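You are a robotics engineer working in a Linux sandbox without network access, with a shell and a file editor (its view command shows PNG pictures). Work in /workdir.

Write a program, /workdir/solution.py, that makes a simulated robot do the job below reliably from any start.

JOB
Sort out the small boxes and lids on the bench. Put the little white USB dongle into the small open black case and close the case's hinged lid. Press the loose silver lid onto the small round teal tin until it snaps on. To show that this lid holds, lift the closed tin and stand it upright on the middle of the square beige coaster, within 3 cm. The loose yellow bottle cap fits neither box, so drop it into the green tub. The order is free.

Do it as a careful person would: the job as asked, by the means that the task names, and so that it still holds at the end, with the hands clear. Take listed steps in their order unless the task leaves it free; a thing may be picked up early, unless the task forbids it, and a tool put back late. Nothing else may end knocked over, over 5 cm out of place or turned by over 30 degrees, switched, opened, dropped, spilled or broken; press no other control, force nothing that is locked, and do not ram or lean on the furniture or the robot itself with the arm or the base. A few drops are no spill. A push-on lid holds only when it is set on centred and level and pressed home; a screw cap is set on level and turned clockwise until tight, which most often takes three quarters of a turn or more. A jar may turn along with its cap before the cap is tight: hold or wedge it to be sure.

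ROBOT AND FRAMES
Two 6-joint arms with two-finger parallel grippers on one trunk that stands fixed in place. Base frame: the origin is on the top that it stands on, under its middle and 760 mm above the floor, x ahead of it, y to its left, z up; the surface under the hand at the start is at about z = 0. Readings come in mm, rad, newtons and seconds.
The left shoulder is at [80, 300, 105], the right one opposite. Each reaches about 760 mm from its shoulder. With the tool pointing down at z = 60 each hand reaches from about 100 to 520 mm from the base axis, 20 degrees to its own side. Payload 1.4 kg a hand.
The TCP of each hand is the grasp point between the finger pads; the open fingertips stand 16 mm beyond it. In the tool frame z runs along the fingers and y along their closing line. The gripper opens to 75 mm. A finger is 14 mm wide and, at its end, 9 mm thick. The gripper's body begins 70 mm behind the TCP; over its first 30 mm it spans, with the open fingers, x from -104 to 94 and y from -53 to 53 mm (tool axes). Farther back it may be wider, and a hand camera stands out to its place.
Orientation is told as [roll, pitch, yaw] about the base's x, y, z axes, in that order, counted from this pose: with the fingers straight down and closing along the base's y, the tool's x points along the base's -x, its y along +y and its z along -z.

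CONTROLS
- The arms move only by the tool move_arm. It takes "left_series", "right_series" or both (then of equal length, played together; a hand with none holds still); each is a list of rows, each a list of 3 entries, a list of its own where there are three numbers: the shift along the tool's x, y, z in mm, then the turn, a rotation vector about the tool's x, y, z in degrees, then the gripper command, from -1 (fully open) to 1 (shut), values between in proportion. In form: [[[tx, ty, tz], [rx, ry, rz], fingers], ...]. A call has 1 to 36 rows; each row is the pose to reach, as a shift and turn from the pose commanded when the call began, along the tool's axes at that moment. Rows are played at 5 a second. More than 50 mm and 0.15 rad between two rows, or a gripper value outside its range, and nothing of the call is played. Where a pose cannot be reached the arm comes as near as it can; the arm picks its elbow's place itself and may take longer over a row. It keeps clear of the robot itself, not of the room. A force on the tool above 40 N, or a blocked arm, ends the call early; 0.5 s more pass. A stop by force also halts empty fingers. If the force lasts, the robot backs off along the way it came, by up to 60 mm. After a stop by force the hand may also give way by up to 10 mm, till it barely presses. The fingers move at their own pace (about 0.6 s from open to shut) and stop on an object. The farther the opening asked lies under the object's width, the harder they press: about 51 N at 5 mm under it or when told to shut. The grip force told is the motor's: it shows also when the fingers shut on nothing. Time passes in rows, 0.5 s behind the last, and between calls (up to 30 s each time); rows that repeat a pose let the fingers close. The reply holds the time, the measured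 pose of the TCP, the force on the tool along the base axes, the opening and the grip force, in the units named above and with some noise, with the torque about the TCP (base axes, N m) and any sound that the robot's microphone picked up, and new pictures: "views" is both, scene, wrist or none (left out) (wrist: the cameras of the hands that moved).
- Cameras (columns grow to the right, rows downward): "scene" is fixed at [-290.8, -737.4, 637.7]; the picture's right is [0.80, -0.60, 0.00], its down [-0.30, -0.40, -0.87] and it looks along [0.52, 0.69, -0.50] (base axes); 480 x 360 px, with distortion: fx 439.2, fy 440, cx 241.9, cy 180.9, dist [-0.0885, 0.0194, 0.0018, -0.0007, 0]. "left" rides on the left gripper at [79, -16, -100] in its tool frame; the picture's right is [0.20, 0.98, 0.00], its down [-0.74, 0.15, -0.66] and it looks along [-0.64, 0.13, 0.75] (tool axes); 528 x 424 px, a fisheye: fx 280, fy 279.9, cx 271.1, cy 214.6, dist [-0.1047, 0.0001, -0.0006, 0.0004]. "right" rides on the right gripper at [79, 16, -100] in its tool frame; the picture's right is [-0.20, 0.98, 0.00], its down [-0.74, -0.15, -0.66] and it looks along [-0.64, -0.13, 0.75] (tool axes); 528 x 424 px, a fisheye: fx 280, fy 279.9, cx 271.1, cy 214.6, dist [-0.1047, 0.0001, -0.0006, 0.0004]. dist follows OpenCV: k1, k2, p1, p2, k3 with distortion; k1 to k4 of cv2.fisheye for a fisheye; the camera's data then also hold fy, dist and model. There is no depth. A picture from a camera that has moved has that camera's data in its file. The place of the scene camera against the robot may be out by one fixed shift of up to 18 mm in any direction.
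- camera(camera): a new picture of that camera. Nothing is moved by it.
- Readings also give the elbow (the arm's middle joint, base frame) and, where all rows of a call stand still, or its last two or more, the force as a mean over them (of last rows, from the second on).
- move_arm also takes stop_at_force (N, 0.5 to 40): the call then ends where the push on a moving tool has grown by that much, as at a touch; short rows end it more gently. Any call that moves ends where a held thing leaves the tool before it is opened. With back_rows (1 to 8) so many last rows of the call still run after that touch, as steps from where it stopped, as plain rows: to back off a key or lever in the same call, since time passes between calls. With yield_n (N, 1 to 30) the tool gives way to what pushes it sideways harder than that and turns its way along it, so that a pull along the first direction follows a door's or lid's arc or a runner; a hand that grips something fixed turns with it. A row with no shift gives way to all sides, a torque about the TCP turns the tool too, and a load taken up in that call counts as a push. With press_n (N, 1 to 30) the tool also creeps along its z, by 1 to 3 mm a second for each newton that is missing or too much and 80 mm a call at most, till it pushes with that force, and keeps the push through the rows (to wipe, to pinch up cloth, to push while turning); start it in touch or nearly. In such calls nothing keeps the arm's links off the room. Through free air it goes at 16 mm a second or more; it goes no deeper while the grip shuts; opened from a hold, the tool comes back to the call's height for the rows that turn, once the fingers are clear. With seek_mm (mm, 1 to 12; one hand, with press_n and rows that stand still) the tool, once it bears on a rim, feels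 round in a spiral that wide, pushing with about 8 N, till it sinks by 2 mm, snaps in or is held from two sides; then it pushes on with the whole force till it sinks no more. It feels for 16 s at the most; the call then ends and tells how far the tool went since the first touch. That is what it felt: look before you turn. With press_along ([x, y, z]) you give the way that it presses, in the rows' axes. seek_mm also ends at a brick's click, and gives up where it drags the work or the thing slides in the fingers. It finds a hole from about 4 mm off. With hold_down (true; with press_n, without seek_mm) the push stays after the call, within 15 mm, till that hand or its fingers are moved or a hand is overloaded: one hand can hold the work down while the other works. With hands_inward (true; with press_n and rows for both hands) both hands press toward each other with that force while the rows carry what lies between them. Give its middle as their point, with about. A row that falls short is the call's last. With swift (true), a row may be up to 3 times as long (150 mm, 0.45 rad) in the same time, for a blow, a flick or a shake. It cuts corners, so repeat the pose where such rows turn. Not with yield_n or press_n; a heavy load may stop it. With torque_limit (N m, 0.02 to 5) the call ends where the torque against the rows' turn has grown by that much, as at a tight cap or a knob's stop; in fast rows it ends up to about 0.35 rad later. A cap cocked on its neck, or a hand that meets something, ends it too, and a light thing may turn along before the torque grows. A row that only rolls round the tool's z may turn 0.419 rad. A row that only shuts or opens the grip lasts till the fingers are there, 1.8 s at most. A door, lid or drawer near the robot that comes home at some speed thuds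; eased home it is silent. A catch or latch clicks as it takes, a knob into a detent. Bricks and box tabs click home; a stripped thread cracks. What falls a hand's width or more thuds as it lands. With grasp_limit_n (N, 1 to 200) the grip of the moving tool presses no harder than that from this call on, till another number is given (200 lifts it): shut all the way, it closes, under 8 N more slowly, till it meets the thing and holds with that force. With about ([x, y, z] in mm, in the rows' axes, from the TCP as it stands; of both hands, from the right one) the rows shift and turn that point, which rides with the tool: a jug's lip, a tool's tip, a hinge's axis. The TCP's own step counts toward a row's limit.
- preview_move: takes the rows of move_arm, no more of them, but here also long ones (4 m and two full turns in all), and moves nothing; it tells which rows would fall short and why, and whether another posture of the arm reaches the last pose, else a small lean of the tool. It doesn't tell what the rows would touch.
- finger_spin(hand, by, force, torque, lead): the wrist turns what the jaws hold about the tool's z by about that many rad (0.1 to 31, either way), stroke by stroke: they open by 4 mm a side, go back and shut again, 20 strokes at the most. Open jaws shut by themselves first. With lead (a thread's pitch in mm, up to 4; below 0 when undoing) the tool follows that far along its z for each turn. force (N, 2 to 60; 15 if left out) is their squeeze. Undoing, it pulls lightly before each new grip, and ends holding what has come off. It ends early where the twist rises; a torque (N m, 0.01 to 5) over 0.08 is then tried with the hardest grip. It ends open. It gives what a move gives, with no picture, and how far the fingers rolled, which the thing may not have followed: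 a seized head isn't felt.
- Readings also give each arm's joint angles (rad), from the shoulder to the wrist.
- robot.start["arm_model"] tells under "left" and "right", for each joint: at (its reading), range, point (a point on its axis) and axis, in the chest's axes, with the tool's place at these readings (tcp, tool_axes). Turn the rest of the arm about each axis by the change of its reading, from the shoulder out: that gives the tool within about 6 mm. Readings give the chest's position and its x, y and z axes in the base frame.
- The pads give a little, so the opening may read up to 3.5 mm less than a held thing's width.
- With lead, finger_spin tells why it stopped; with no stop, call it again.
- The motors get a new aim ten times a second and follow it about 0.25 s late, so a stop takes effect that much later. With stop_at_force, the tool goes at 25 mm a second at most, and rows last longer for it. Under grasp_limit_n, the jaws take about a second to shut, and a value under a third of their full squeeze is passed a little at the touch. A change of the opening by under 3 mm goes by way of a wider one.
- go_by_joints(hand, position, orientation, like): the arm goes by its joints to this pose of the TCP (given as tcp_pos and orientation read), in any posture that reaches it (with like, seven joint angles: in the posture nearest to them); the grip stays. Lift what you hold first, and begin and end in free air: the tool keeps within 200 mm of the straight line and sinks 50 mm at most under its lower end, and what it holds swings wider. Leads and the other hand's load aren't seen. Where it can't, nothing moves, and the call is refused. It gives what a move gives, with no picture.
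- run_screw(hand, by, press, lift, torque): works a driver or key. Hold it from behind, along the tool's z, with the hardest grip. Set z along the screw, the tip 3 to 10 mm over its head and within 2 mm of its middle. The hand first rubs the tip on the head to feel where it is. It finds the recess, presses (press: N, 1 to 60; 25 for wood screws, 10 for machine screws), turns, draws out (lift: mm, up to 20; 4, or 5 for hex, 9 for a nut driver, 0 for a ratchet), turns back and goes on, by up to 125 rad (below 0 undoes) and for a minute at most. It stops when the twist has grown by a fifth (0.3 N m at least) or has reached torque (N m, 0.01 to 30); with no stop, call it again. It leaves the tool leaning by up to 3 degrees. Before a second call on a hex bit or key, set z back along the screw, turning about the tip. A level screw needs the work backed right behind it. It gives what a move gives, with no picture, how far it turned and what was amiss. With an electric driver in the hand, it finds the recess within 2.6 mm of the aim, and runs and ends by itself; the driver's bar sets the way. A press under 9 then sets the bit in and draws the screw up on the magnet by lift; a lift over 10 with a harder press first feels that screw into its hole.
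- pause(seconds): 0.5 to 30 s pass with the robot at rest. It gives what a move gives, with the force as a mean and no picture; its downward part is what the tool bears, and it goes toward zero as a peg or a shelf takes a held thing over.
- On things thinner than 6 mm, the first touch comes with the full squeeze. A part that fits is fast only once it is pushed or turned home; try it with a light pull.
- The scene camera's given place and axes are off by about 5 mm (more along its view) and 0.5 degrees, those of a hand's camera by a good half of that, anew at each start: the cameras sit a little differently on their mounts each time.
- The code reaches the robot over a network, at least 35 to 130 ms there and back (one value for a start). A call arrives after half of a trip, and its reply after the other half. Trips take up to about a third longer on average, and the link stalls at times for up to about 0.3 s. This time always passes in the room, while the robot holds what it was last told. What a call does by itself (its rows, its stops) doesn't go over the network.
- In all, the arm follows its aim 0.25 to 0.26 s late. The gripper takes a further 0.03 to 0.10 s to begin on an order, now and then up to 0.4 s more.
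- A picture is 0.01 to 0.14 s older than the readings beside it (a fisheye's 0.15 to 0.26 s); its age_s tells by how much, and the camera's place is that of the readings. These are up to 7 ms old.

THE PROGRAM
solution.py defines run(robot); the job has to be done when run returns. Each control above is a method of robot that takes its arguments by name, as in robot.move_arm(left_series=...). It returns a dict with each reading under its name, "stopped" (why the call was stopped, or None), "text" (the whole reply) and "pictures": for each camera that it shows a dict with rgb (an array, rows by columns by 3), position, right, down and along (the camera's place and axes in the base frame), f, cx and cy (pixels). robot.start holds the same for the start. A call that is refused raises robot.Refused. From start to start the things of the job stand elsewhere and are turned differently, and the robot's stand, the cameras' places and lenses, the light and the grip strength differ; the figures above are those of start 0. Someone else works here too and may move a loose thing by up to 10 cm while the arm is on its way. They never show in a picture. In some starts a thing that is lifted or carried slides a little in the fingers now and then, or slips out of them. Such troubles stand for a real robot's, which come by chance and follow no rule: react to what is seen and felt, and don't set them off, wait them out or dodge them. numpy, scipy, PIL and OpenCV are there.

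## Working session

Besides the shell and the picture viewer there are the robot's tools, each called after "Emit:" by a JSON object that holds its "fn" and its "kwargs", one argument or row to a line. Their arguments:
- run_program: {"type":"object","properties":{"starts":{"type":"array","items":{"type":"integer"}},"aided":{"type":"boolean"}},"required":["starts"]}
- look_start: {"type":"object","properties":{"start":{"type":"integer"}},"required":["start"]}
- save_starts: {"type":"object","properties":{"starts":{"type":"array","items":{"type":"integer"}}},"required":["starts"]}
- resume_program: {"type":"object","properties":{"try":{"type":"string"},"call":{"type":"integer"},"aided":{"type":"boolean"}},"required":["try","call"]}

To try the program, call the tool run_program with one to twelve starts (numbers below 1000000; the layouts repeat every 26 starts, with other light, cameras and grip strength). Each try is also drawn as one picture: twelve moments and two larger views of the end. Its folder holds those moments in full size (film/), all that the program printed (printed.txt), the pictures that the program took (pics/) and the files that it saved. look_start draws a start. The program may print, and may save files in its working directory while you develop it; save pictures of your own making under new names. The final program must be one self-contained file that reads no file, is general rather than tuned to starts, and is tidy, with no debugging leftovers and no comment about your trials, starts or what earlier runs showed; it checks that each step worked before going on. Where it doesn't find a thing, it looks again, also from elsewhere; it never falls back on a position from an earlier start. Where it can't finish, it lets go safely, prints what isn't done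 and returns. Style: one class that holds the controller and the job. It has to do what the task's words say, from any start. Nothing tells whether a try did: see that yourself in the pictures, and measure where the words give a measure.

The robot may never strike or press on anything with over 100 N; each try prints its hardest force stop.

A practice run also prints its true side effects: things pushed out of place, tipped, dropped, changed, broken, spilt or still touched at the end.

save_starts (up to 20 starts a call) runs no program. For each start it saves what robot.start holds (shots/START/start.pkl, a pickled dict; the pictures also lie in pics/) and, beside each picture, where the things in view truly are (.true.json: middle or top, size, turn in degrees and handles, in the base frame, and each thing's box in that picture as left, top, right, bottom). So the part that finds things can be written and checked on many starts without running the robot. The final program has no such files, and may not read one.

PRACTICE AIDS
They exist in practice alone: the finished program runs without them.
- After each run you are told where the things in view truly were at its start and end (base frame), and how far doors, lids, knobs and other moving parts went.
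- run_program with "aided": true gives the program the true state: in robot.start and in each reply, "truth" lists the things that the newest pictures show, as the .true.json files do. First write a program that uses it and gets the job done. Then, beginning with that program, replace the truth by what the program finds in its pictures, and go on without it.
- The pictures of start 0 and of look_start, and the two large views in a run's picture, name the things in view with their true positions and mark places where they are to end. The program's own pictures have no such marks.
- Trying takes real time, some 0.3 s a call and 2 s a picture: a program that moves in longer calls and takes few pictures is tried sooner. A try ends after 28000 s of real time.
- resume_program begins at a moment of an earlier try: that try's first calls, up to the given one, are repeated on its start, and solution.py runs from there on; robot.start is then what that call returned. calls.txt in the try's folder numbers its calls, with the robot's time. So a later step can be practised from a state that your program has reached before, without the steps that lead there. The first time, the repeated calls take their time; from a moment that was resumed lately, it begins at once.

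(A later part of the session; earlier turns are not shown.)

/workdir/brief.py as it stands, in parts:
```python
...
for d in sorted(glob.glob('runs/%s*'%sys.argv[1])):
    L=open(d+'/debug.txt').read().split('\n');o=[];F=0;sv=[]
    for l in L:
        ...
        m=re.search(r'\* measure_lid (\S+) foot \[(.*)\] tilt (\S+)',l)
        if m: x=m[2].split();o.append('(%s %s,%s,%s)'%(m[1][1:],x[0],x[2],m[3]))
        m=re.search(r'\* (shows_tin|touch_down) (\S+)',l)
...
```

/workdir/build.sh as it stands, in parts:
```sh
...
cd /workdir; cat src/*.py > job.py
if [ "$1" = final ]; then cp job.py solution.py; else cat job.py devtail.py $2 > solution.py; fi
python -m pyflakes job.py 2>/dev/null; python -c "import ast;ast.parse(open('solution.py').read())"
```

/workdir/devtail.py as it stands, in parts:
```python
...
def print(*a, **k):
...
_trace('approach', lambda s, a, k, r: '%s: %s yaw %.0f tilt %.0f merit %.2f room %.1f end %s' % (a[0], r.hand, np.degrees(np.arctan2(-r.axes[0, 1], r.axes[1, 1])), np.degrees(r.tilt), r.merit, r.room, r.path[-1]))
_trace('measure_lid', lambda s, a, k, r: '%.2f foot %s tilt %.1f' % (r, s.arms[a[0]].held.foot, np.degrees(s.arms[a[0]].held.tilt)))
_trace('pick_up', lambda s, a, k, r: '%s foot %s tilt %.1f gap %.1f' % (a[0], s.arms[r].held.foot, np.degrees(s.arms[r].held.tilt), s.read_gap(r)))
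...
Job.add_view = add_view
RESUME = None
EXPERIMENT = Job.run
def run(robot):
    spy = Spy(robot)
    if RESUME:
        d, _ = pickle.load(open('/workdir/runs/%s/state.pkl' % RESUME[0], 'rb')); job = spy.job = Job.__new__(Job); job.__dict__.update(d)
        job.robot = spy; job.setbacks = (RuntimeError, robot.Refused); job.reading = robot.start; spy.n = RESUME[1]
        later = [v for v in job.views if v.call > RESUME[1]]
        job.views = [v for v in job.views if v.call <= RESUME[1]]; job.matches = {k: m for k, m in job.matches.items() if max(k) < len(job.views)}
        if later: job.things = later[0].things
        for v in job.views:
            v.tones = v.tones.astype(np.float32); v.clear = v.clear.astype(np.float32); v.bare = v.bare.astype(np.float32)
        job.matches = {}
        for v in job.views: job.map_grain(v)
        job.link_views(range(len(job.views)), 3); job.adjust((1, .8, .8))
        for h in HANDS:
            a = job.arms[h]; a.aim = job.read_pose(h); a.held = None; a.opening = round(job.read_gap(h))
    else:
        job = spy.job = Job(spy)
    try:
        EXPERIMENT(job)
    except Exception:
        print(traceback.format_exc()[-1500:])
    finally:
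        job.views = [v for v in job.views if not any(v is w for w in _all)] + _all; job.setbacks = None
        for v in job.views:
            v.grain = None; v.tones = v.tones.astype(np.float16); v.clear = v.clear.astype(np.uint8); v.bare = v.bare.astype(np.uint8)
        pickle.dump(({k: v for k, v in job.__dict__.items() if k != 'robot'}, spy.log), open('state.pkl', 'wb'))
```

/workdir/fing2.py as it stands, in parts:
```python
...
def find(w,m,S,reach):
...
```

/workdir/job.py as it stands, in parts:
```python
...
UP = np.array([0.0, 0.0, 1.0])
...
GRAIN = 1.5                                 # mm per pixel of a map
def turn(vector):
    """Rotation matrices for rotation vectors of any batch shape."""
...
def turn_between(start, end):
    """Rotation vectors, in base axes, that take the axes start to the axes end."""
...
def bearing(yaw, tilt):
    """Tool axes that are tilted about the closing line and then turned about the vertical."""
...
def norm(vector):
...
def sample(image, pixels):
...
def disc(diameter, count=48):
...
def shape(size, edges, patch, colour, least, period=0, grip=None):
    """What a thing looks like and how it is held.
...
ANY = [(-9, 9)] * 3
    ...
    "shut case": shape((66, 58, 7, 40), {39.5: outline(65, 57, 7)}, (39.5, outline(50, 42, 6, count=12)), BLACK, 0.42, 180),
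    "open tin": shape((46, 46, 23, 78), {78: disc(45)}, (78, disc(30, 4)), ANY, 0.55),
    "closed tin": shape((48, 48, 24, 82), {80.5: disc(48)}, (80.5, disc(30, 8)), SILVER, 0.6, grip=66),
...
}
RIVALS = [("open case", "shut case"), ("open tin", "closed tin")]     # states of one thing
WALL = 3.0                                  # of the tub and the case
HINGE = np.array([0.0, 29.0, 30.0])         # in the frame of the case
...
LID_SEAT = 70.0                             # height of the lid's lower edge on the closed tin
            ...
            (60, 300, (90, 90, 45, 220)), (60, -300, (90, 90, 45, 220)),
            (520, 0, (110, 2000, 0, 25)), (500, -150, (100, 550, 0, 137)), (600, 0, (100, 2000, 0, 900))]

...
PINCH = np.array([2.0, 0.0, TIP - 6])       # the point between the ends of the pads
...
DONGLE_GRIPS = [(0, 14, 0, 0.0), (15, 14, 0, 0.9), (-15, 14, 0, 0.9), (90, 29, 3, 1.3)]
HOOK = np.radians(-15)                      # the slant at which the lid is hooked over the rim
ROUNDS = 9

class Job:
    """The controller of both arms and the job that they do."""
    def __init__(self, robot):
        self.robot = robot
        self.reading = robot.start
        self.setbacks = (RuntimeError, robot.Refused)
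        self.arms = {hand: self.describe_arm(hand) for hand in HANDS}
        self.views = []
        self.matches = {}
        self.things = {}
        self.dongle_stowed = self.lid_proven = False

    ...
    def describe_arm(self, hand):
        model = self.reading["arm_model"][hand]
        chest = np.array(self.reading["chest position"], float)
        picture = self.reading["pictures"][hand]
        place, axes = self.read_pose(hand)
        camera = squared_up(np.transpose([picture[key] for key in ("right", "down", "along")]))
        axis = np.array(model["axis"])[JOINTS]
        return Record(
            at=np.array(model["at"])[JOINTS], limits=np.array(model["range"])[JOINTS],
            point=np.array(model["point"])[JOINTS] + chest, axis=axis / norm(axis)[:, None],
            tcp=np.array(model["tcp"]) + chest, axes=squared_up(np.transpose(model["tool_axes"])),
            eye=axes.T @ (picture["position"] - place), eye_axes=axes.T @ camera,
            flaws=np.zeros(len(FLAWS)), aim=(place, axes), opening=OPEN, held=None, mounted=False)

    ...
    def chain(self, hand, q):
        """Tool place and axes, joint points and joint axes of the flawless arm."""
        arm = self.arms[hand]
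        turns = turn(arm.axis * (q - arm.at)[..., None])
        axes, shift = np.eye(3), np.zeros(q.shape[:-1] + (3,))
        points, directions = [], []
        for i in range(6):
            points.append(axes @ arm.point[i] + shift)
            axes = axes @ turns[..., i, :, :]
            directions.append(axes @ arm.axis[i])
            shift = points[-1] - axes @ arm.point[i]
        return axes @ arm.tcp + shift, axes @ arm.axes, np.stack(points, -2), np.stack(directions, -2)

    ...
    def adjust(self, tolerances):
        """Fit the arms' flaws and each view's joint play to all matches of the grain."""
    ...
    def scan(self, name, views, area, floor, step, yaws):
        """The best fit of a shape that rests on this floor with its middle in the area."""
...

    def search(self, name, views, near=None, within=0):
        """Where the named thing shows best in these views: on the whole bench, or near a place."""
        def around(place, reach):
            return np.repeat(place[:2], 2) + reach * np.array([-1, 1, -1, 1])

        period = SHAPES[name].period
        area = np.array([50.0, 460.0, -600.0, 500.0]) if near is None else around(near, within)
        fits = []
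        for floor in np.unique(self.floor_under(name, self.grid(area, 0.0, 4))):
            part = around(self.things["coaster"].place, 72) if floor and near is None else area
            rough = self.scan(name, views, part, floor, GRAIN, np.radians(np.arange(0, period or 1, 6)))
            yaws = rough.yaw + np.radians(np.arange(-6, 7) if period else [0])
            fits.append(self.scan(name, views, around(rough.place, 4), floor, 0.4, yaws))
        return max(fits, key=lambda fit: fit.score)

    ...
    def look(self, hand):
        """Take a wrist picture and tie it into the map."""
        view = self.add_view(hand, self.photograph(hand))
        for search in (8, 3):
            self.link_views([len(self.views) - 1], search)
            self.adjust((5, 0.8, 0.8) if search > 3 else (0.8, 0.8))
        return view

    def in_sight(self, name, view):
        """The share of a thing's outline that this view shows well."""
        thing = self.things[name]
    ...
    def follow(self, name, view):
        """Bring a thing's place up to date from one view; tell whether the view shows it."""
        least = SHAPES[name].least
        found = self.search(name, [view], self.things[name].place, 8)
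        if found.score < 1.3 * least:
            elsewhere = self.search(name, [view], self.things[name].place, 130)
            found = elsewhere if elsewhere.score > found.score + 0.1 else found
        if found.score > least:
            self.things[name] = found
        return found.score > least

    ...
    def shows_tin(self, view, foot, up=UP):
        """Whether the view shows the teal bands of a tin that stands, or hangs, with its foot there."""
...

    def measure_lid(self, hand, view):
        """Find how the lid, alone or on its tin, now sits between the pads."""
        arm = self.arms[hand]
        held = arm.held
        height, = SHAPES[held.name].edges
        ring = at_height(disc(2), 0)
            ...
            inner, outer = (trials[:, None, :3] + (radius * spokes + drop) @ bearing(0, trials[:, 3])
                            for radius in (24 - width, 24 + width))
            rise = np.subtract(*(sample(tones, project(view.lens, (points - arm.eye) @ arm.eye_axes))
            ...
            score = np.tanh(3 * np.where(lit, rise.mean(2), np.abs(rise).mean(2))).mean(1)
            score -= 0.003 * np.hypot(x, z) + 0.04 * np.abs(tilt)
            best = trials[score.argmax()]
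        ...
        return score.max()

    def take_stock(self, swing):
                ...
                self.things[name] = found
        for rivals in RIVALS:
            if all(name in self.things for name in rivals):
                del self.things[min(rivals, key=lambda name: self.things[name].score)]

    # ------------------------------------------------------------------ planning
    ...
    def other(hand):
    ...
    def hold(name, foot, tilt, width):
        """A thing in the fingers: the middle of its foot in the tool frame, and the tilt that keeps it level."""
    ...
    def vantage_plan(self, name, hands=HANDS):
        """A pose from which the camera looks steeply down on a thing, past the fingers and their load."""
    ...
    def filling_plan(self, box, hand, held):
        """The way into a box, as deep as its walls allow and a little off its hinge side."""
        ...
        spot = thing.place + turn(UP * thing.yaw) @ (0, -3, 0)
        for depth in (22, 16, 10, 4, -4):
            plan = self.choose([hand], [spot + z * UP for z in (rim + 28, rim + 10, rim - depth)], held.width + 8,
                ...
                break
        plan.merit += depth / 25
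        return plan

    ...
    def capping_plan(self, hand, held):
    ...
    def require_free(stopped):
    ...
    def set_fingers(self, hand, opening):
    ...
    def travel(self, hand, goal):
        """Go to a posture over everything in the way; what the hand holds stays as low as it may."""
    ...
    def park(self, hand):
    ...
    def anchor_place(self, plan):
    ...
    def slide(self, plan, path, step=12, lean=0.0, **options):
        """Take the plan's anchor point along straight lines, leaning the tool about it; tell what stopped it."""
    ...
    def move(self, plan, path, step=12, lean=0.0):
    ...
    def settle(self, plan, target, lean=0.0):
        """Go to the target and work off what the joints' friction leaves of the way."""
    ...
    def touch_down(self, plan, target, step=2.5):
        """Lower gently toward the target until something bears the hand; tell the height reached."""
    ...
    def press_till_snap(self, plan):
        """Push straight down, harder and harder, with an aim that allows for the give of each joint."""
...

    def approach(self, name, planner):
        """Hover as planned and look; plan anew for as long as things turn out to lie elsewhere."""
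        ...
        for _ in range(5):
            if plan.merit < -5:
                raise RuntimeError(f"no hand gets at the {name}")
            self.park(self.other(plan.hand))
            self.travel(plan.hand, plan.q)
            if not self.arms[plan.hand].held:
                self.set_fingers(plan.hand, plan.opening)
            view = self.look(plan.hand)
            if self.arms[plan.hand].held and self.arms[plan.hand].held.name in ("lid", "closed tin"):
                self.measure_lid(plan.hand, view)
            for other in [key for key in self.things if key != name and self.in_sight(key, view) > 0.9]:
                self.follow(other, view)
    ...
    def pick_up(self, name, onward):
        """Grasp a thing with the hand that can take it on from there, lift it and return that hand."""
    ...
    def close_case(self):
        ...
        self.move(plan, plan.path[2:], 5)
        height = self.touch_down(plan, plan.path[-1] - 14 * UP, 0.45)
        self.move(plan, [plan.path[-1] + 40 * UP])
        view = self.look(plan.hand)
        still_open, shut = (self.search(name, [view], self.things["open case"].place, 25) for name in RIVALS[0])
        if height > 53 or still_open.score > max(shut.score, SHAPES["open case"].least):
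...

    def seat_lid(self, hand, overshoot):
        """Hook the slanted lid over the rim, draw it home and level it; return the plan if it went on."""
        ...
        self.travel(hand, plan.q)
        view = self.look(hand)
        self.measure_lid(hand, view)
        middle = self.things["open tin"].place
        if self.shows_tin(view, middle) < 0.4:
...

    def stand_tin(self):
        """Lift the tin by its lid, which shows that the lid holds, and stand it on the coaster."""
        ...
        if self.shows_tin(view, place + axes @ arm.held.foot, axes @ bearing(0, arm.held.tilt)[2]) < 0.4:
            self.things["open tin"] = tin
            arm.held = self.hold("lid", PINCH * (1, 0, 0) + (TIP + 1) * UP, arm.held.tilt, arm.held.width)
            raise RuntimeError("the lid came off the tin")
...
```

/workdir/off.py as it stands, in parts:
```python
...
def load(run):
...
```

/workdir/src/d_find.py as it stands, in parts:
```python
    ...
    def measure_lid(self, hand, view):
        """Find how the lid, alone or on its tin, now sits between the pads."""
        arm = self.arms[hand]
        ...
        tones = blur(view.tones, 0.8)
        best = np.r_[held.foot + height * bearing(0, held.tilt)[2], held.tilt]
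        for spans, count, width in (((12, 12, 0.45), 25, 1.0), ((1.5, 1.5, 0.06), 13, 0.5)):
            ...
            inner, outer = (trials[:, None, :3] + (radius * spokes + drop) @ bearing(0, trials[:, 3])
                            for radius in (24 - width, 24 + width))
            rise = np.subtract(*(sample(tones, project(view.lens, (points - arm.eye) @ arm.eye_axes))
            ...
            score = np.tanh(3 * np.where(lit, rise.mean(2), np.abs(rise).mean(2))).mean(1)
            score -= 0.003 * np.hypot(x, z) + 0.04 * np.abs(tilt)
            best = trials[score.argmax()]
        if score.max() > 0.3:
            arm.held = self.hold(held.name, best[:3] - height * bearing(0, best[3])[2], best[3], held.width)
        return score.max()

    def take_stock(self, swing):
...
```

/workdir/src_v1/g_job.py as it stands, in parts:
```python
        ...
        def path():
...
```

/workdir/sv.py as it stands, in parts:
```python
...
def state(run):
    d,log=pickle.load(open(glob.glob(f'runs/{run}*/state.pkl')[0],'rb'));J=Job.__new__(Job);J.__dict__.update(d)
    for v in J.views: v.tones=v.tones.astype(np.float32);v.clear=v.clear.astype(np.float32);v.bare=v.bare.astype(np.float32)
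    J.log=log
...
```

View /workdir/v/a.png

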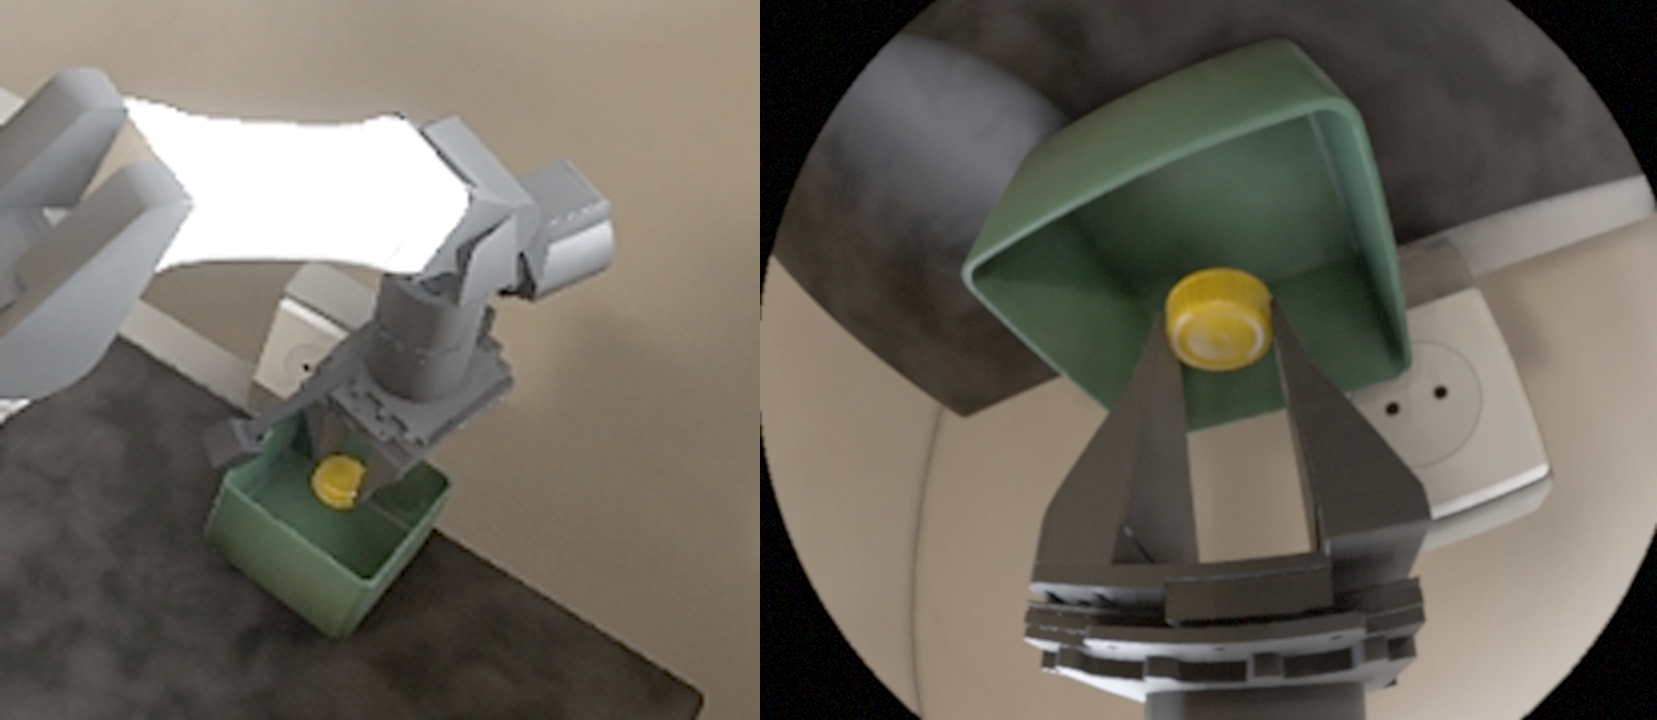

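```bash
cd /workdir && cat > t17.py <<'E'
from off import *
rows=[]
for s in range(26):
    c=json.load(open(f'shots/{s}/pics/000_scene.json'));im=cv2.imread(f'shots/{s}/pics/000_scene.png') if s!=26 else None
    y,z=np.meshgrid(np.arange(450,-650,-2.),np.arange(190,0,-2.));P=np.stack([0*y+455,y,z],-1)
    A=np.array([c['right'],c['down'],c['along']]).T;L=(P-c['position'])@A
    px=cv2.projectPoints(L.reshape(-1,3),np.zeros(3),np.zeros(3),np.array([[c['f'],0,c['cx']],[0,c['fy'],c['cy']],[0,0,1.]]),np.array(c['dist']))[0].reshape(P.shape[:2]+(2,))
    o=sample(im,px).copy()
    for Y in range(-600,500,100): cv2.line(o,((450-Y)//2,0),((450-Y)//2,6 if Y else 20),(0,255,255))
    cv2.putText(o,str(s),(2,30),0,.5,(0,255,255));rows.append(o)
rows.append(0*o)
cv2.imwrite('v/a.png',np.hstack([np.vstack(rows[k::3]) for k in range(3)]))
E
python t17.py
```

```text
(no output)
```

View /workdir/v/a.png

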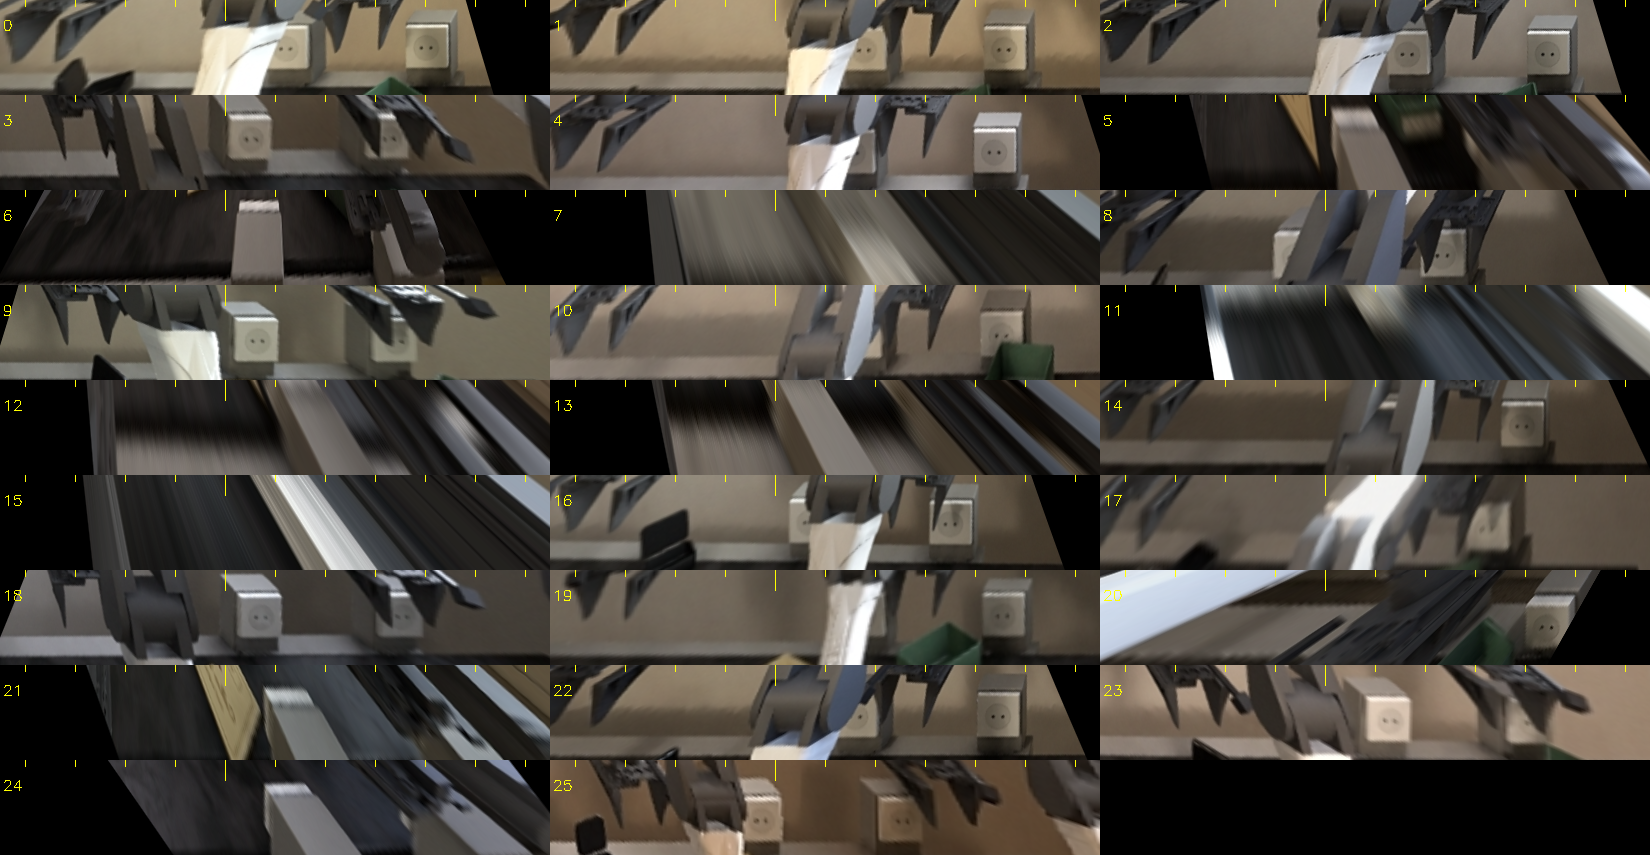

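```bash
cd /workdir && for s in 60 61 63; do python brief.py 016_start$s | cut -c1-700 | head -9; echo; done; cat t10.py
```

```text
016_start60 [coaste.98 tub.93 openca.70 shutca.49 openti.53 closed.57 lid.91 cap.97 dongle.87] tub:r.83 F cap:r.95 tub:r.59 tub:r.80 T case:l-12.82 F dongle:l.89 case:l.54 case:l-12.76 T case:l-12.77 thud@82:touch_down T47.4 
   !! Setback: the open tin was not found
   [coaste.96 tub.95 openca.47 shutca.72 openti.83 closed.72 lid.96 cap.89 dongle.46] lid:r.97 (.72 3.8,14.8,-0.1) tin:r.93 (.73 2.8,16.3,1.4) S0.95 T79.5 (.71 2.7,16.2,2.0) tin:r-12.92 (.71 2.7,16.2,2.0) S0.96 T79.8 (.72 2.7,16.2,2.0) tin:r-12.92 (.72 2.7,16.2,2.0) S0.87 T79.1 
   !! Setback: the lid does not go onto the tin
   T3.5 [coaste.98 tub.92 openca.43 shutca.70 openti.85 closed.63 lid.96 cap.89 dongle.37] lid:r.97 (.72 3.3,14.9,0.0) tin:r.93 (.72 2.7,16.1,0.6) S0.94 T79.0 (.72 2.2,16.4,1.7) tin:r-12.93 (.71 2.3,16.4,1.1) S0.91 T78.0 (.72 2.2,16.4,1.7) tin:r-12.93 (.72 2.2,16.4,1.7) S0.95 T78.3 
   !! Setback: the lid does not go onto the tin
   T3.3 [coaste.98 tub.93 openca.45 shutca.72 openti.62 closed.45 lid.93 cap.90 dongle.47] lid:r.97 (.72 4.5,15.,1.0) tin:r.94 (.71 4.4,15.5,0.4) S0.93 T79.7 (.71 3.6,16.3,1.6) tin:r-12.93 (.72 4.,16.,1.0) S0.92 T78.7 (.72 4.,16.,1.0) tin:r-12.93 (.73 4.,16.,1.0) S0.94 T78.7 
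   !! Setback: the lid does not go onto the tin
   T2.8 [coaste.96 tub.94 openca.46 shutca.70 openti.83 closed.72 lid.94 cap.90 dongle.46] lid:r.97 (.71 3.4,14.7,0.6) tin:r.93 (.71 2.6,16.2,1.0) S0.92 F9@364:move<seat_lid T79.4 (.72 2.5,16.2,1.6) tin:r-12.93 (.71 2.6,16.2,1.0) S0.92 T78.9 (.72 2.5,16.2,1.6) tin:r-12.93 (.71 2.5,16.2,1.6) S0.94 T78.6 

016_start61 [coaste.98 tub.94 openca.76 shutca.46 openti.88 closed.59 lid.97 cap.93 dongle.75] tub:r.82 F cap:r.94 tub:r.72 tub:r.76 T case:l.85 F dongle:l.90 case:l.51 case:l.81 T case:l.70 thud@87:touch_down T47.7 WEAK38 lid:r.98 (.76 3.3,15.8,-0.6) tin:r.96 (.75 3.3,15.8,-0.6) S0.96 F9@105:move<seat_lid F14@106:move<seat_lid T78.3 (.77 2.5,16.,3.7) tin:r.94 (.75 2.5,16.,3.7) S0.92 T79.5 (.77 2.5,16.,3.7) tin:r.95 (.76 2.5,16.,3.7) S0.95 T79.3 
   !! Setback: the lid does not go onto the tin
   T2.1 [coaste.98 tub.94 openca.39 shutca.72 openti.88 closed.50 lid.97 cap.85 dongle.37] lid:r.98 (.76 1.5,15.6,0.4) tin:r.94 (.75 1.6,15.6,-0.1) S0.97 F10@182:move<seat_lid T81.6 (.76 2.3,17.8,0.4) tin:r.93 (.74 2.3,17.8,0.4) S0.98 T79.8 (.80 2.3,17.6,0.4) tin:r.94 (.74 1.7,18.6,0.9) S0.95 T78.8 
   !! Setback: the lid does not go onto the tin
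   T3.0 [coaste.97 tub.94 openca.39 shutca.76 openti.83 closed.57 lid.97 cap.91 dongle.38] lid:r.98 (.77 3.4,19.2,0.0) tin:r.94 (.76 3.4,19.4,0.0) S0.96 T78.5 (.80 3.6,18.9,0.0) tin:r.95 (.75 3.7,18.9,-0.6) S0.93 T79.0 (.77 3.6,18.9,-0.0) tin:r.94 (.76 3.7,18.9,-0.6) S0.94 T79.3 
   !! Setback: the lid does not go onto the tin
   T1.2 [coaste.98 tub.93 openca.40 shutca.72 openti.88 closed.60 lid.97 cap.88 dongle.49] lid:r.98 (.77 2.4,16.7,0.0) tin:r.94 (.74 2.4,16.7,0.0) S0.93 T78.5 (.80 2.6,16.2,0.0) tin:r.94 (.75 2.4,16.7,0.0) S0.94 T79.0 (.77 2.4,16.7,0.0) tin:r.96 (.74 2.4,16.7,0.0) S0.96 T78.7 
   !! Setback: the lid does not go onto the tin
   T1.4 [coaste.98 tub.94 openca.46 shutca.76 openti.88 closed.48 lid.97 cap.85 dongle.36] lid:r.98 (.77 1.6,16.9,0.0) tin:r.94 (.74 1.6,16.9,0.0) S0.99 T78.8 (.76 1.6,16.9,0.0) tin:r.95 (.75 1.6,16.9,0.0) S0.96 T79.3 (.76 1.6,16.9,0.0) tin:r.94 (.76 1.6,16.9,0.0) S0.97 T78.9 

016_start63 [coaste.98 tub.83 openca.71 shutca.60 openti.82 closed.68 lid.98 cap.93 dongle.81] tub:r.76 F cap:r.92 tub:r.71 F19@52:move<put_away F19@53:set_fingers<put_away tub:r.81 T case:l-12.79 F dongle:l.92 case:l.60 case:l-12.78 T case:l-12.71 thud@93:touch_down T47.8 lid:r.98 (.74 3.7,16.6,0.0) tin:r.90 (.83 3.7,16.1,0.0) S1.00 F11@110:move<seat_lid F16@111:move<seat_lid T78.5 (.72 2.6,16.8,5.9) 
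   !! Setback: the open tin is not where it was
   T1.8 [coaste.98 tub.88 openca.44 shutca.65 openti.36 closed.53 lid.97 cap.75 dongle.38] 
   !! Setback: the open tin was not found
   [coaste.98 tub.90 openca.46 shutca.77 openti.36 closed.44 lid.97 cap.72 dongle.43] 
   !! Setback: the open tin was not found
   [coaste.98 tub.85 openca.44 shutca.71 openti.46 closed.37 lid.97 cap.82 dongle.45] 
   !! Setback: the open tin was not found
   [coaste.98 tub.88 openca.43 shutca.66 openti.43 closed.52 lid.97 cap.78 dongle.40] 

from sv import *
J=state('013');rng=np.random.default_rng(int(sys.argv[1]));mv=float(sys.argv[2])
J.reading=pickle.load(open('shots/4/start.pkl','rb'))
for h in HANDS: J.arms[h].held=None
def f(p): return '%s%+.0f/%.0f%s'%(p.hand[0],np.degrees(p.tilt),min(p.room,99),'' if p.merit>-5 else '!!' if p.merit<-50 else '!')
def nominal(n,p): return p.held
for s in range(26):
    T=truth(s)
    if len(T)<7: print(s,'missing',set(NAMES.values())-set(T));continue
    J.things={n:Record(place=np.r_[t[:2],0],yaw=t[2],score=1) for n,t in T.items()};moved=''
    if mv:
        while 1:
            n=rng.choice(list(T));a=rng.uniform(0,7);p=J.things[n].place+mv*np.array([np.cos(a),np.sin(a),0])
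            if J.clearance(p[None],ignore=n)>max(SHAPES[n].size[:2])/2+10: J.things[n].place=p;moved='%s->%d,%d'%(n,*p[:2]);break
    t=time.time();o=[]
    for n,b in(('cap','tub'),('dongle','open case')):
        v=J.vantage_plan(b);p=J.grasp_plan(n,lambda h,held:J.filling_plan(b,h,held));q=J.filling_plan(b,p.hand,nominal(n,p));del J.things[n]
        o+=[n,f(v),f(p)+'w%d'%p.held.width,f(q),'z%d'%q.path[-1][2]]
    o+=['close',f(J.closing_plan())];J.things['shut case']=J.things.pop('open case')
    p=J.grasp_plan('lid',J.capping_plan);o+=['lid',f(p),f(J.vantage_plan('open tin',[p.hand])),f(J.capping_plan(p.hand,nominal('lid',p)))];del J.things['lid']
    J.things['closed tin']=J.things.pop('open tin');c=J.things['coaster'].place+11*UP
    p=J.grasp_plan('closed tin',lambda h,held:J.standing_plan(c,h,held));o+=['tin',f(p),f(J.standing_plan(c,p.hand,nominal('closed tin',p)))];J.things['closed tin'].place=c;o+=[f(J.vantage_plan('closed tin'))]
    l=' '.join(o)
    if '!' in l or '-36' in l or '/-' in l or 'w29' in l or 'z34' in l or (not mv and s in(11,20,21,24)): print(s,l,moved,'%.0fs'%(time.time()-t))
```

```bash
cd /workdir && python - <<'E'
import re
def sub(f,a,b,n=1):
    s=open(f).read();assert s.count(a)>=1,(f,a);open(f,'w').write(s.replace(a,b))
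# shapes
f='src/a_shapes.py'
sub(f,'(500, -150, (100, 550, 0, 137))','(500, -200, (104, 660, 0, 155))')
sub(f,'(78, disc(30, 4)), ANY, 0.55)','(78, disc(30, 4)), ANY, 0.45)')
sub(f,'RIVALS = [("open case", "shut case"), ("open tin", "closed tin")]     # states of one thing\n','CASES = ("open case", "shut case")\n')
sub(f,'HOOK = np.radians(-15)                      # the slant at which the lid is hooked over the rim\nROUNDS = 9',
'''HOOK = np.radians(-18)                      # the slant at which the lid is hooked over the rim
# Its way from there: shift toward its low side, height, and what is left of the slant.
HOOKING = [(2, 79.4, 1), (-2, 79.4, 1), (-5, 79.4, 1), (-6, 76.5, 0.83), (-7, 75.5, 0.45), (-8, 74.3, 0)]
ROUNDS = 7''')
f='src/b_kin.py'
sub(f,'self.dongle_stowed = self.lid_proven = False','self.dongle_stowed = self.lid_pressed = self.lid_proven = False')
f='src/d_find.py'
sub(f,'''    def search(self, name, views, near=None, within=0):
        """Where the named thing shows best in these views: on the whole bench, or near a place."""''','''    def search(self, name, views, near=None, within=0, swing=180):
        """Where the named thing shows best in these views: on the whole bench, or near an earlier find."""''')
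sub(f,'''        area = np.array([50.0, 460.0, -600.0, 500.0]) if near is None else around(near, within)
''','''        swing = min(swing, period / 2)
        turns = np.radians(np.arange(-swing, swing + 1, 6)) + (near.yaw if near else 0)
        area = around(near.place, within) if near else np.array([50.0, 460.0, -600.0, 500.0])
''')
sub(f,'''if floor and near is None else area
            rough = self.scan(name, views, part, floor, GRAIN, np.radians(np.arange(0, period or 1, 6)))''','''if floor and not near else area
            rough = self.scan(name, views, part, floor, GRAIN, turns)''')
sub(f,'found = self.search(name, [view], self.things[name].place, 8)','found = self.search(name, [view], self.things[name], 8, 12)')
sub(f,'self.search(name, [view], self.things[name].place, 130)','self.search(name, [view], self.things[name], 130)')
sub(f,'''        for rivals in RIVALS:
            if all(name in self.things for name in rivals):
                del self.things[min(rivals, key=lambda name: self.things[name].score)]
''','''        if all(name in self.things for name in CASES):
            del self.things[min(CASES, key=lambda name: self.things[name].score)]
        if "lid" in self.things:
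            self.lid_pressed = self.lid_proven = False
        self.things.pop("open tin" if self.lid_pressed else "closed tin", None)
''')
f='src/e_plan.py'
sub(f,'for depth in (22, 16, 10, 4, -4):','for depth in (10, 4, -4):')
sub(f,'plan.merit += depth / 25','plan.merit += depth / 30')
f='src/g_job.py'
sub(f,'''        arm = self.arms[hand]
        plan = self.approach(box, lambda: self.filling_plan(box, hand, arm.held))
        self.settle(plan, plan.path[1])
        self.move(plan, plan.path[2:], 6)
''','''        self.approach(box, lambda: self.vantage_plan(box, [hand]))
        plan = self.filling_plan(box, hand, self.arms[hand].held)
        self.hover(box, plan)
        self.settle(plan, plan.path[1])
        self.touch_down(plan, plan.path[2])
''')
sub(f,'''    def approach(self, name, planner):''','''    def hover(self, name, plan):
        """Take the hand to where a plan begins."""
        if plan.merit < -5:
            raise RuntimeError(f"no hand gets at the {name}")
        self.park(self.other(plan.hand))
        self.travel(plan.hand, plan.q)

    def approach(self, name, planner):''')
sub(f,'''            if plan.merit < -5:
                raise RuntimeError(f"no hand gets at the {name}")
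            self.park(self.other(plan.hand))
            self.travel(plan.hand, plan.q)
            if not''','''            self.hover(name, plan)
            if not''')
sub(f,'''        height = self.touch_down(plan, plan.path[-1] - 14 * UP, 0.45)
''','''        self.settle(plan, plan.path[-1])
        for target in plan.path[-1] - np.arange(1, 14)[:, None] * UP:
            self.require_free(self.slide(plan, [target], 1))
            height = self.anchor_place(plan)[2]
            if height > target[2] + 4.5:
                break
''')
sub(f,'self.things["open case"].place, 25) for name in RIVALS[0])','self.things["open case"], 25, 30) for name in CASES)')
s=open(f).read()
a=s.index('    def seat_lid');b=s.index('    def stand_tin')
s=s[:a]+'''    def seat_lid(self, hand):
        """Hook the slanted lid over the rim, draw it home and level it; return the plan if it went on."""
        arm = self.arms[hand]
        self.approach("open tin", lambda: self.vantage_plan("open tin", [hand]))
        plan = self.capping_plan(hand, arm.held)
        self.hover("open tin", plan)
        tin = self.things["open tin"]
        if self.shows_tin(self.look(hand), tin.place) < 0.4:
            return None
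        plan.anchor = arm.held.foot
        plan.axes = plan.axes @ turn([0, arm.held.tilt - plan.tilt, 0])
        sideways = plan.axes[:, 1]
        low_side = np.cross(UP, sideways)
        self.move(plan, [tin.place + 13 * low_side + z * UP for z in (96, 84)], 5, HOOK)
        self.settle(plan, tin.place + 12 * low_side + HOOKING[0][1] * UP, HOOK)
        for shift, height, slant in HOOKING:
            self.require_free(self.slide(plan, [tin.place + shift * low_side + height * UP], 2, slant * HOOK))
        spot = self.anchor_place(plan) * (1, 1, 0)
        if self.touch_down(plan, spot + (tin.place[2] + LID_SEAT - 1) * UP) < tin.place[2] + LID_SEAT + 4.5:
            tin.place = spot + tin.place[2] * UP
            return plan
        loose = spot + (tin.place[2] + 83) * UP
        self.move(plan, [loose + shake * sideways for shake in (3, -3, 3, -3, 0)] + [loose + 17 * UP], 5)
        return None

    def cap_tin(self):
        hand = self.pick_up("lid", self.capping_plan)
        plan = self.seat_lid(hand) or self.seat_lid(hand)
        if not plan:
            raise RuntimeError("the lid does not go onto the tin")
        self.press_till_snap(plan)
        self.set_fingers(hand, plan.opening)
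        self.things["closed tin"] = self.things.pop("open tin")
        self.lid_pressed = True
        self.move(plan, [self.things["closed tin"].place + 100 * UP])

'''+s[b:]
s=s.replace('''            self.things["open tin"] = tin
''','''            self.things["open tin"], self.lid_pressed = tin, False
''')
s=s.replace('''            if self.arms[plan.hand].held and self.arms[plan.hand].held.name in ("lid", "closed tin"):
                self.measure_lid(plan.hand, view)
''','').replace('''        view = self.look(hand)
        self.measure_lid(hand, view)
''','''        view = self.look(hand)
''')
open(f,'w').write(s)
f='src/d_find.py'
sub(f,'''            self.adjust((5, 0.8, 0.8) if search > 3 else (0.8, 0.8))
        return view''','''            self.adjust((5, 0.8, 0.8) if search > 3 else (0.8, 0.8))
        held = self.arms[hand].held
        if held and held.name in ("lid", "closed tin"):
            self.measure_lid(hand, view)
        return view''')
E
python - <<'E'
import sys;sys.path.insert(0,'/workdir')
from off import *
a=bearing(0.7,-0.3);print(a[:,0],np.cross(UP,a[:,1]), turn_between(bearing(.7,-.3)@turn([0,.1,0]),bearing(.7,-.2)))
E
cat > t12.py <<'E'
from sv import *
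import job,inspect,textwrap
src=textwrap.dedent(inspect.getsource(Job.measure_lid))
for rad in (24,24.4,24.8):
  ns=dict(vars(job));exec(src.replace('24 - width, 24 + width','%f - width, %f + width'%(rad,rad)).replace('0.003 * np.hypot(x, z) + 0.04','0.004 * np.hypot(x, z) + 0.2'),ns);A=[]
  for run in sys.argv[1:]:
    J=state(run);n=0
    for i,v in enumerate(J.views):
      if v.held and v.held.name=='lid' and n<2:
        n+=1;arm=J.arms[v.hand];arm.held=J.hold('lid',PINCH+(0,0,7.5),0,48);sc=ns['measure_lid'](J,v.hand,v);h=arm.held
        A.append([sc,h.foot[0],h.foot[2],np.degrees(h.tilt)])
  A=np.array(A);print(rad,A.mean(0),A.std(0));print(A.T.round(1))
E
python t12.py 014_start52 014_start53 014_start54 014_start55 016_start56 016_start57 016_start58 016_start62
```

```text
[-0.73 -0.62 -0.3 ] [-0.76 -0.64  0.  ] [-0.  0.  0.]
24 [ 0.73  2.61 16.15 -0.76] [0.07 1.39 1.08 4.56]
[[  0.8   0.8   0.8   0.8   0.6   0.6   0.8   0.8   0.8   0.7   0.7   0.8   0.8   0.7   0.6   0.6]
 [  2.2   2.2   3.    2.5   1.    0.6   2.5   3.2   2.    1.9   5.8   5.8   2.9   2.9   1.8   1.5]
 [ 15.7  15.7  15.   15.5  16.2  16.7  15.7  14.5  16.   16.   18.7  18.5  15.5  15.5  16.5  16.5]
 [  1.6   1.6   0.    1.6   1.6   2.1   1.6   0.    0.    0.4 -12.9 -12.5   0.6   0.6   0.    1.6]]
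24.4 [ 0.73  1.97 17.09 -1.48] [0.07 1.34 1.13 4.33]
[[  0.8   0.8   0.8   0.8   0.6   0.6   0.8   0.8   0.8   0.7   0.7   0.8   0.8   0.7   0.6   0.6]
 [  2.    1.8   2.    2.    1.    0.    1.9   2.2   1.    1.2   4.8   5.3   2.2   2.2   0.7   0.9]
 [ 16.2  16.5  16.5  16.2  16.5  17.5  16.5  15.8  17.2  17.   20.2  19.2  16.5  16.5  17.8  17.2]
 [  0.    0.    0.    0.    0.    1.1   0.6   0.    0.    0.  -12.9 -12.9   0.    0.    0.    0.4]]
24.8 [ 0.71  1.03 18.37 -1.69] [0.07 1.41 1.09 4.47]
[[  0.7   0.8   0.8   0.8   0.6   0.6   0.8   0.7   0.8   0.7   0.6   0.7   0.7   0.7   0.6   0.6]
 [  1.    1.    1.4   1.   -0.   -1.3   1.    1.    0.4   0.4   4.2   4.4   1.2   1.   -0.3  -0. ]
 [ 17.5  17.5  17.2  17.5  17.8  19.2  18.   17.5  18.2  18.2  21.2  20.5  17.8  18.2  19.   18.5]
 [  0.    0.   -0.6   0.    0.    1.6   0.    0.   -0.6  -0.6 -13.5 -13.5   0.    0.    0.    0. ]]
```

```bash
cd /workdir && python - <<'E'
def sub(f,a,b,n=1):
    s=open(f).read();assert s.count(a)>=1,(f,a);open(f,'w').write(s.replace(a,b))
f='src/d_find.py'
sub(f,'"""Find how the lid, alone or on its tin, now sits between the pads."""','"""Notice if the lid, alone or on its tin, has slid or turned between the pads."""')
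sub(f,'        best = np.r_[held.foot','        best = before = np.r_[held.foot')
sub(f,'(24 - width, 24 + width)','(24.4 - width, 24.4 + width)')
sub(f,'score -= 0.003 * np.hypot(x, z) + 0.04 * np.abs(tilt)','score -= 0.004 * np.hypot(x, z) + 0.2 * np.abs(tilt)')
sub(f,'        if score.max() > 0.3:\n','        if score.max() > 0.3 and (norm(best[:3] - before[:3]) > 2.5 or abs(best[3] - before[3]) > 0.07):\n')
sub(f,'        return score.max()\n','')
f='src/g_job.py'
sub(f,'''        spot = self.anchor_place(plan) * (1, 1, 0)
        if self.touch_down(plan, spot + (tin.place[2] + LID_SEAT - 1) * UP) < tin.place[2] + LID_SEAT + 4.5:
            tin.place = spot + tin.place[2] * UP
            return plan
        loose = spot + (tin.place[2] + 83) * UP
''','''        tin.place = np.r_[self.anchor_place(plan)[:2], tin.place[2]]
        if self.touch_down(plan, tin.place + (LID_SEAT - 1) * UP) < tin.place[2] + LID_SEAT + 4.5:
            return plan
        loose = tin.place + 83 * UP
''')
f='devtail.py'
sub(f,"'%.2f foot %s tilt %.1f' % (r, s.arms","'0.00 foot %s tilt %.1f' % (s.arms")
sub(f,'''RESUME = None
''','''def _shrink(v):
    if v.tones is not None:
        v.base = (np.log(v.lens['rgb'][0, 0].astype(np.float32) + 8) - v.tones[0, 0]); v.tones = v.grain = None; v.clear = v.clear.astype(np.uint8); v.bare = v.bare.astype(np.uint8)
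def _grow(v):
    v.tones = (np.log(v.lens['rgb'].astype(np.float32) + 8) - v.base if v.tones is None else v.tones).astype(np.float32); v.clear = v.clear.astype(np.float32); v.bare = v.bare.astype(np.float32)
_stock = Job.take_stock
def take_stock(self, *a):
    for v in self.views: _shrink(v)
    self.views = []
    return _stock(self, *a)
Job.take_stock = take_stock
RESUME = None
''')
sub(f,'''        for v in job.views:
            v.tones = v.tones.astype(np.float32); v.clear = v.clear.astype(np.float32); v.bare = v.bare.astype(np.float32)
''','''        job.views = job.views[max(i for i, v in enumerate(job.views) if i == 0 or not v.things and job.views[i - 1].things):] if 0 else job.views
        for v in job.views: _grow(v)
        job.__dict__.setdefault('lid_pressed', False)
''')
sub(f,'''        for v in job.views:
            v.grain = None; v.tones = v.tones.astype(np.float16); v.clear = v.clear.astype(np.uint8); v.bare = v.bare.astype(np.uint8)
''','''        for v in job.views: _shrink(v)
''')
sub(f,"        job.views = job.views[max(i for i, v in enumerate(job.views) if i == 0 or not v.things and job.views[i - 1].things):] if 0 else job.views\n","")
sub('sv.py','v.tones=v.tones.astype(np.float32);',"v.tones=(np.log(v.lens['rgb'].astype(np.float32)+8)-v.base if v.tones is None else v.tones).astype(np.float32);")
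sub('brief.py',"""if m: x=m[2].split();o.append('(%s %s,%s,%s)'%(m[1][1:],x[0],x[2],m[3]))""","""if m:
            x=m[2].split();t='(%s,%s,%s)'%(x[0],x[2],m[3])
            if t!=lastlid: o.append(t)
            lastlid=t""")
sub('brief.py',"F=0;sv=[]","F=0;sv=[];lastlid=''")
sub('t10.py',"f(p)+'w%d'%p.held.width,f(q)","f(p)+'w%d'%p.held.width,f(J.vantage_plan(b,[p.hand])),f(q)")
sub('t10.py'," or 'z34' in l","")
E
./build.sh dev; time python t10.py 0 0
```

```text
11 cap r+0/35 r+0/31w32 r+0/35 r+0/20 z60 dongle l+0/17 l+0/18w29 l+0/17 l+0/6 z34 close l-12/18 lid r+0/34 r+0/37 r+0/29 tin r+0/37 r+0/32 r+0/25  11s
15 cap r+0/35 r+0/51w32 r+0/35 r+0/23 z60 dongle l+0/17 l+0/8w14 l+0/17 l+0/-0 z34 close l-36/20 lid r+0/28 r+0/37 r+0/89 tin r+0/96 r+0/13 r+0/33  10s
16 cap r+0/35 r+0/14w32 r+0/35 r+0/23 z60 dongle l+0/17 l+0/14w14 l+0/17 l+0/-0 z34 close l-36/24 lid r+0/34 r+0/37 r+0/71 tin l+0/88 l+0/60 l+0/33  10s
19 missing {'dongle'}
20 cap r+0/28 r-24/28w32 r+0/28 r-24/18 z60 dongle l+0/19 l-12/1w14 l+0/19 l-12/10 z20 close l+0/45 lid r+0/18 r+0/37 r+0/43 tin r+0/66 r+0/21 l+0/33  9s
21 cap r+0/35 r+0/39w32 r+0/35 r+0/23 z60 dongle l+0/19 l+12/8w14 l+0/19 l+12/7 z26 close l+0/41 lid r+0/34 r+0/37 r+0/66 tin r+12/51 r+12/10 r+12/27  9s
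24 cap r+0/32 r+0/10w32 r+0/32 r+0/23 z60 dongle l+0/19 l+12/12w14 l+0/19 l+12/6 z20 close l+0/27 lid r+0/11 r+0/37 r+0/67 tin r+0/73 r+0/41 l+0/33  9s
real	3m41.436s
user	3m39.373s
sys	0m2.207s
```

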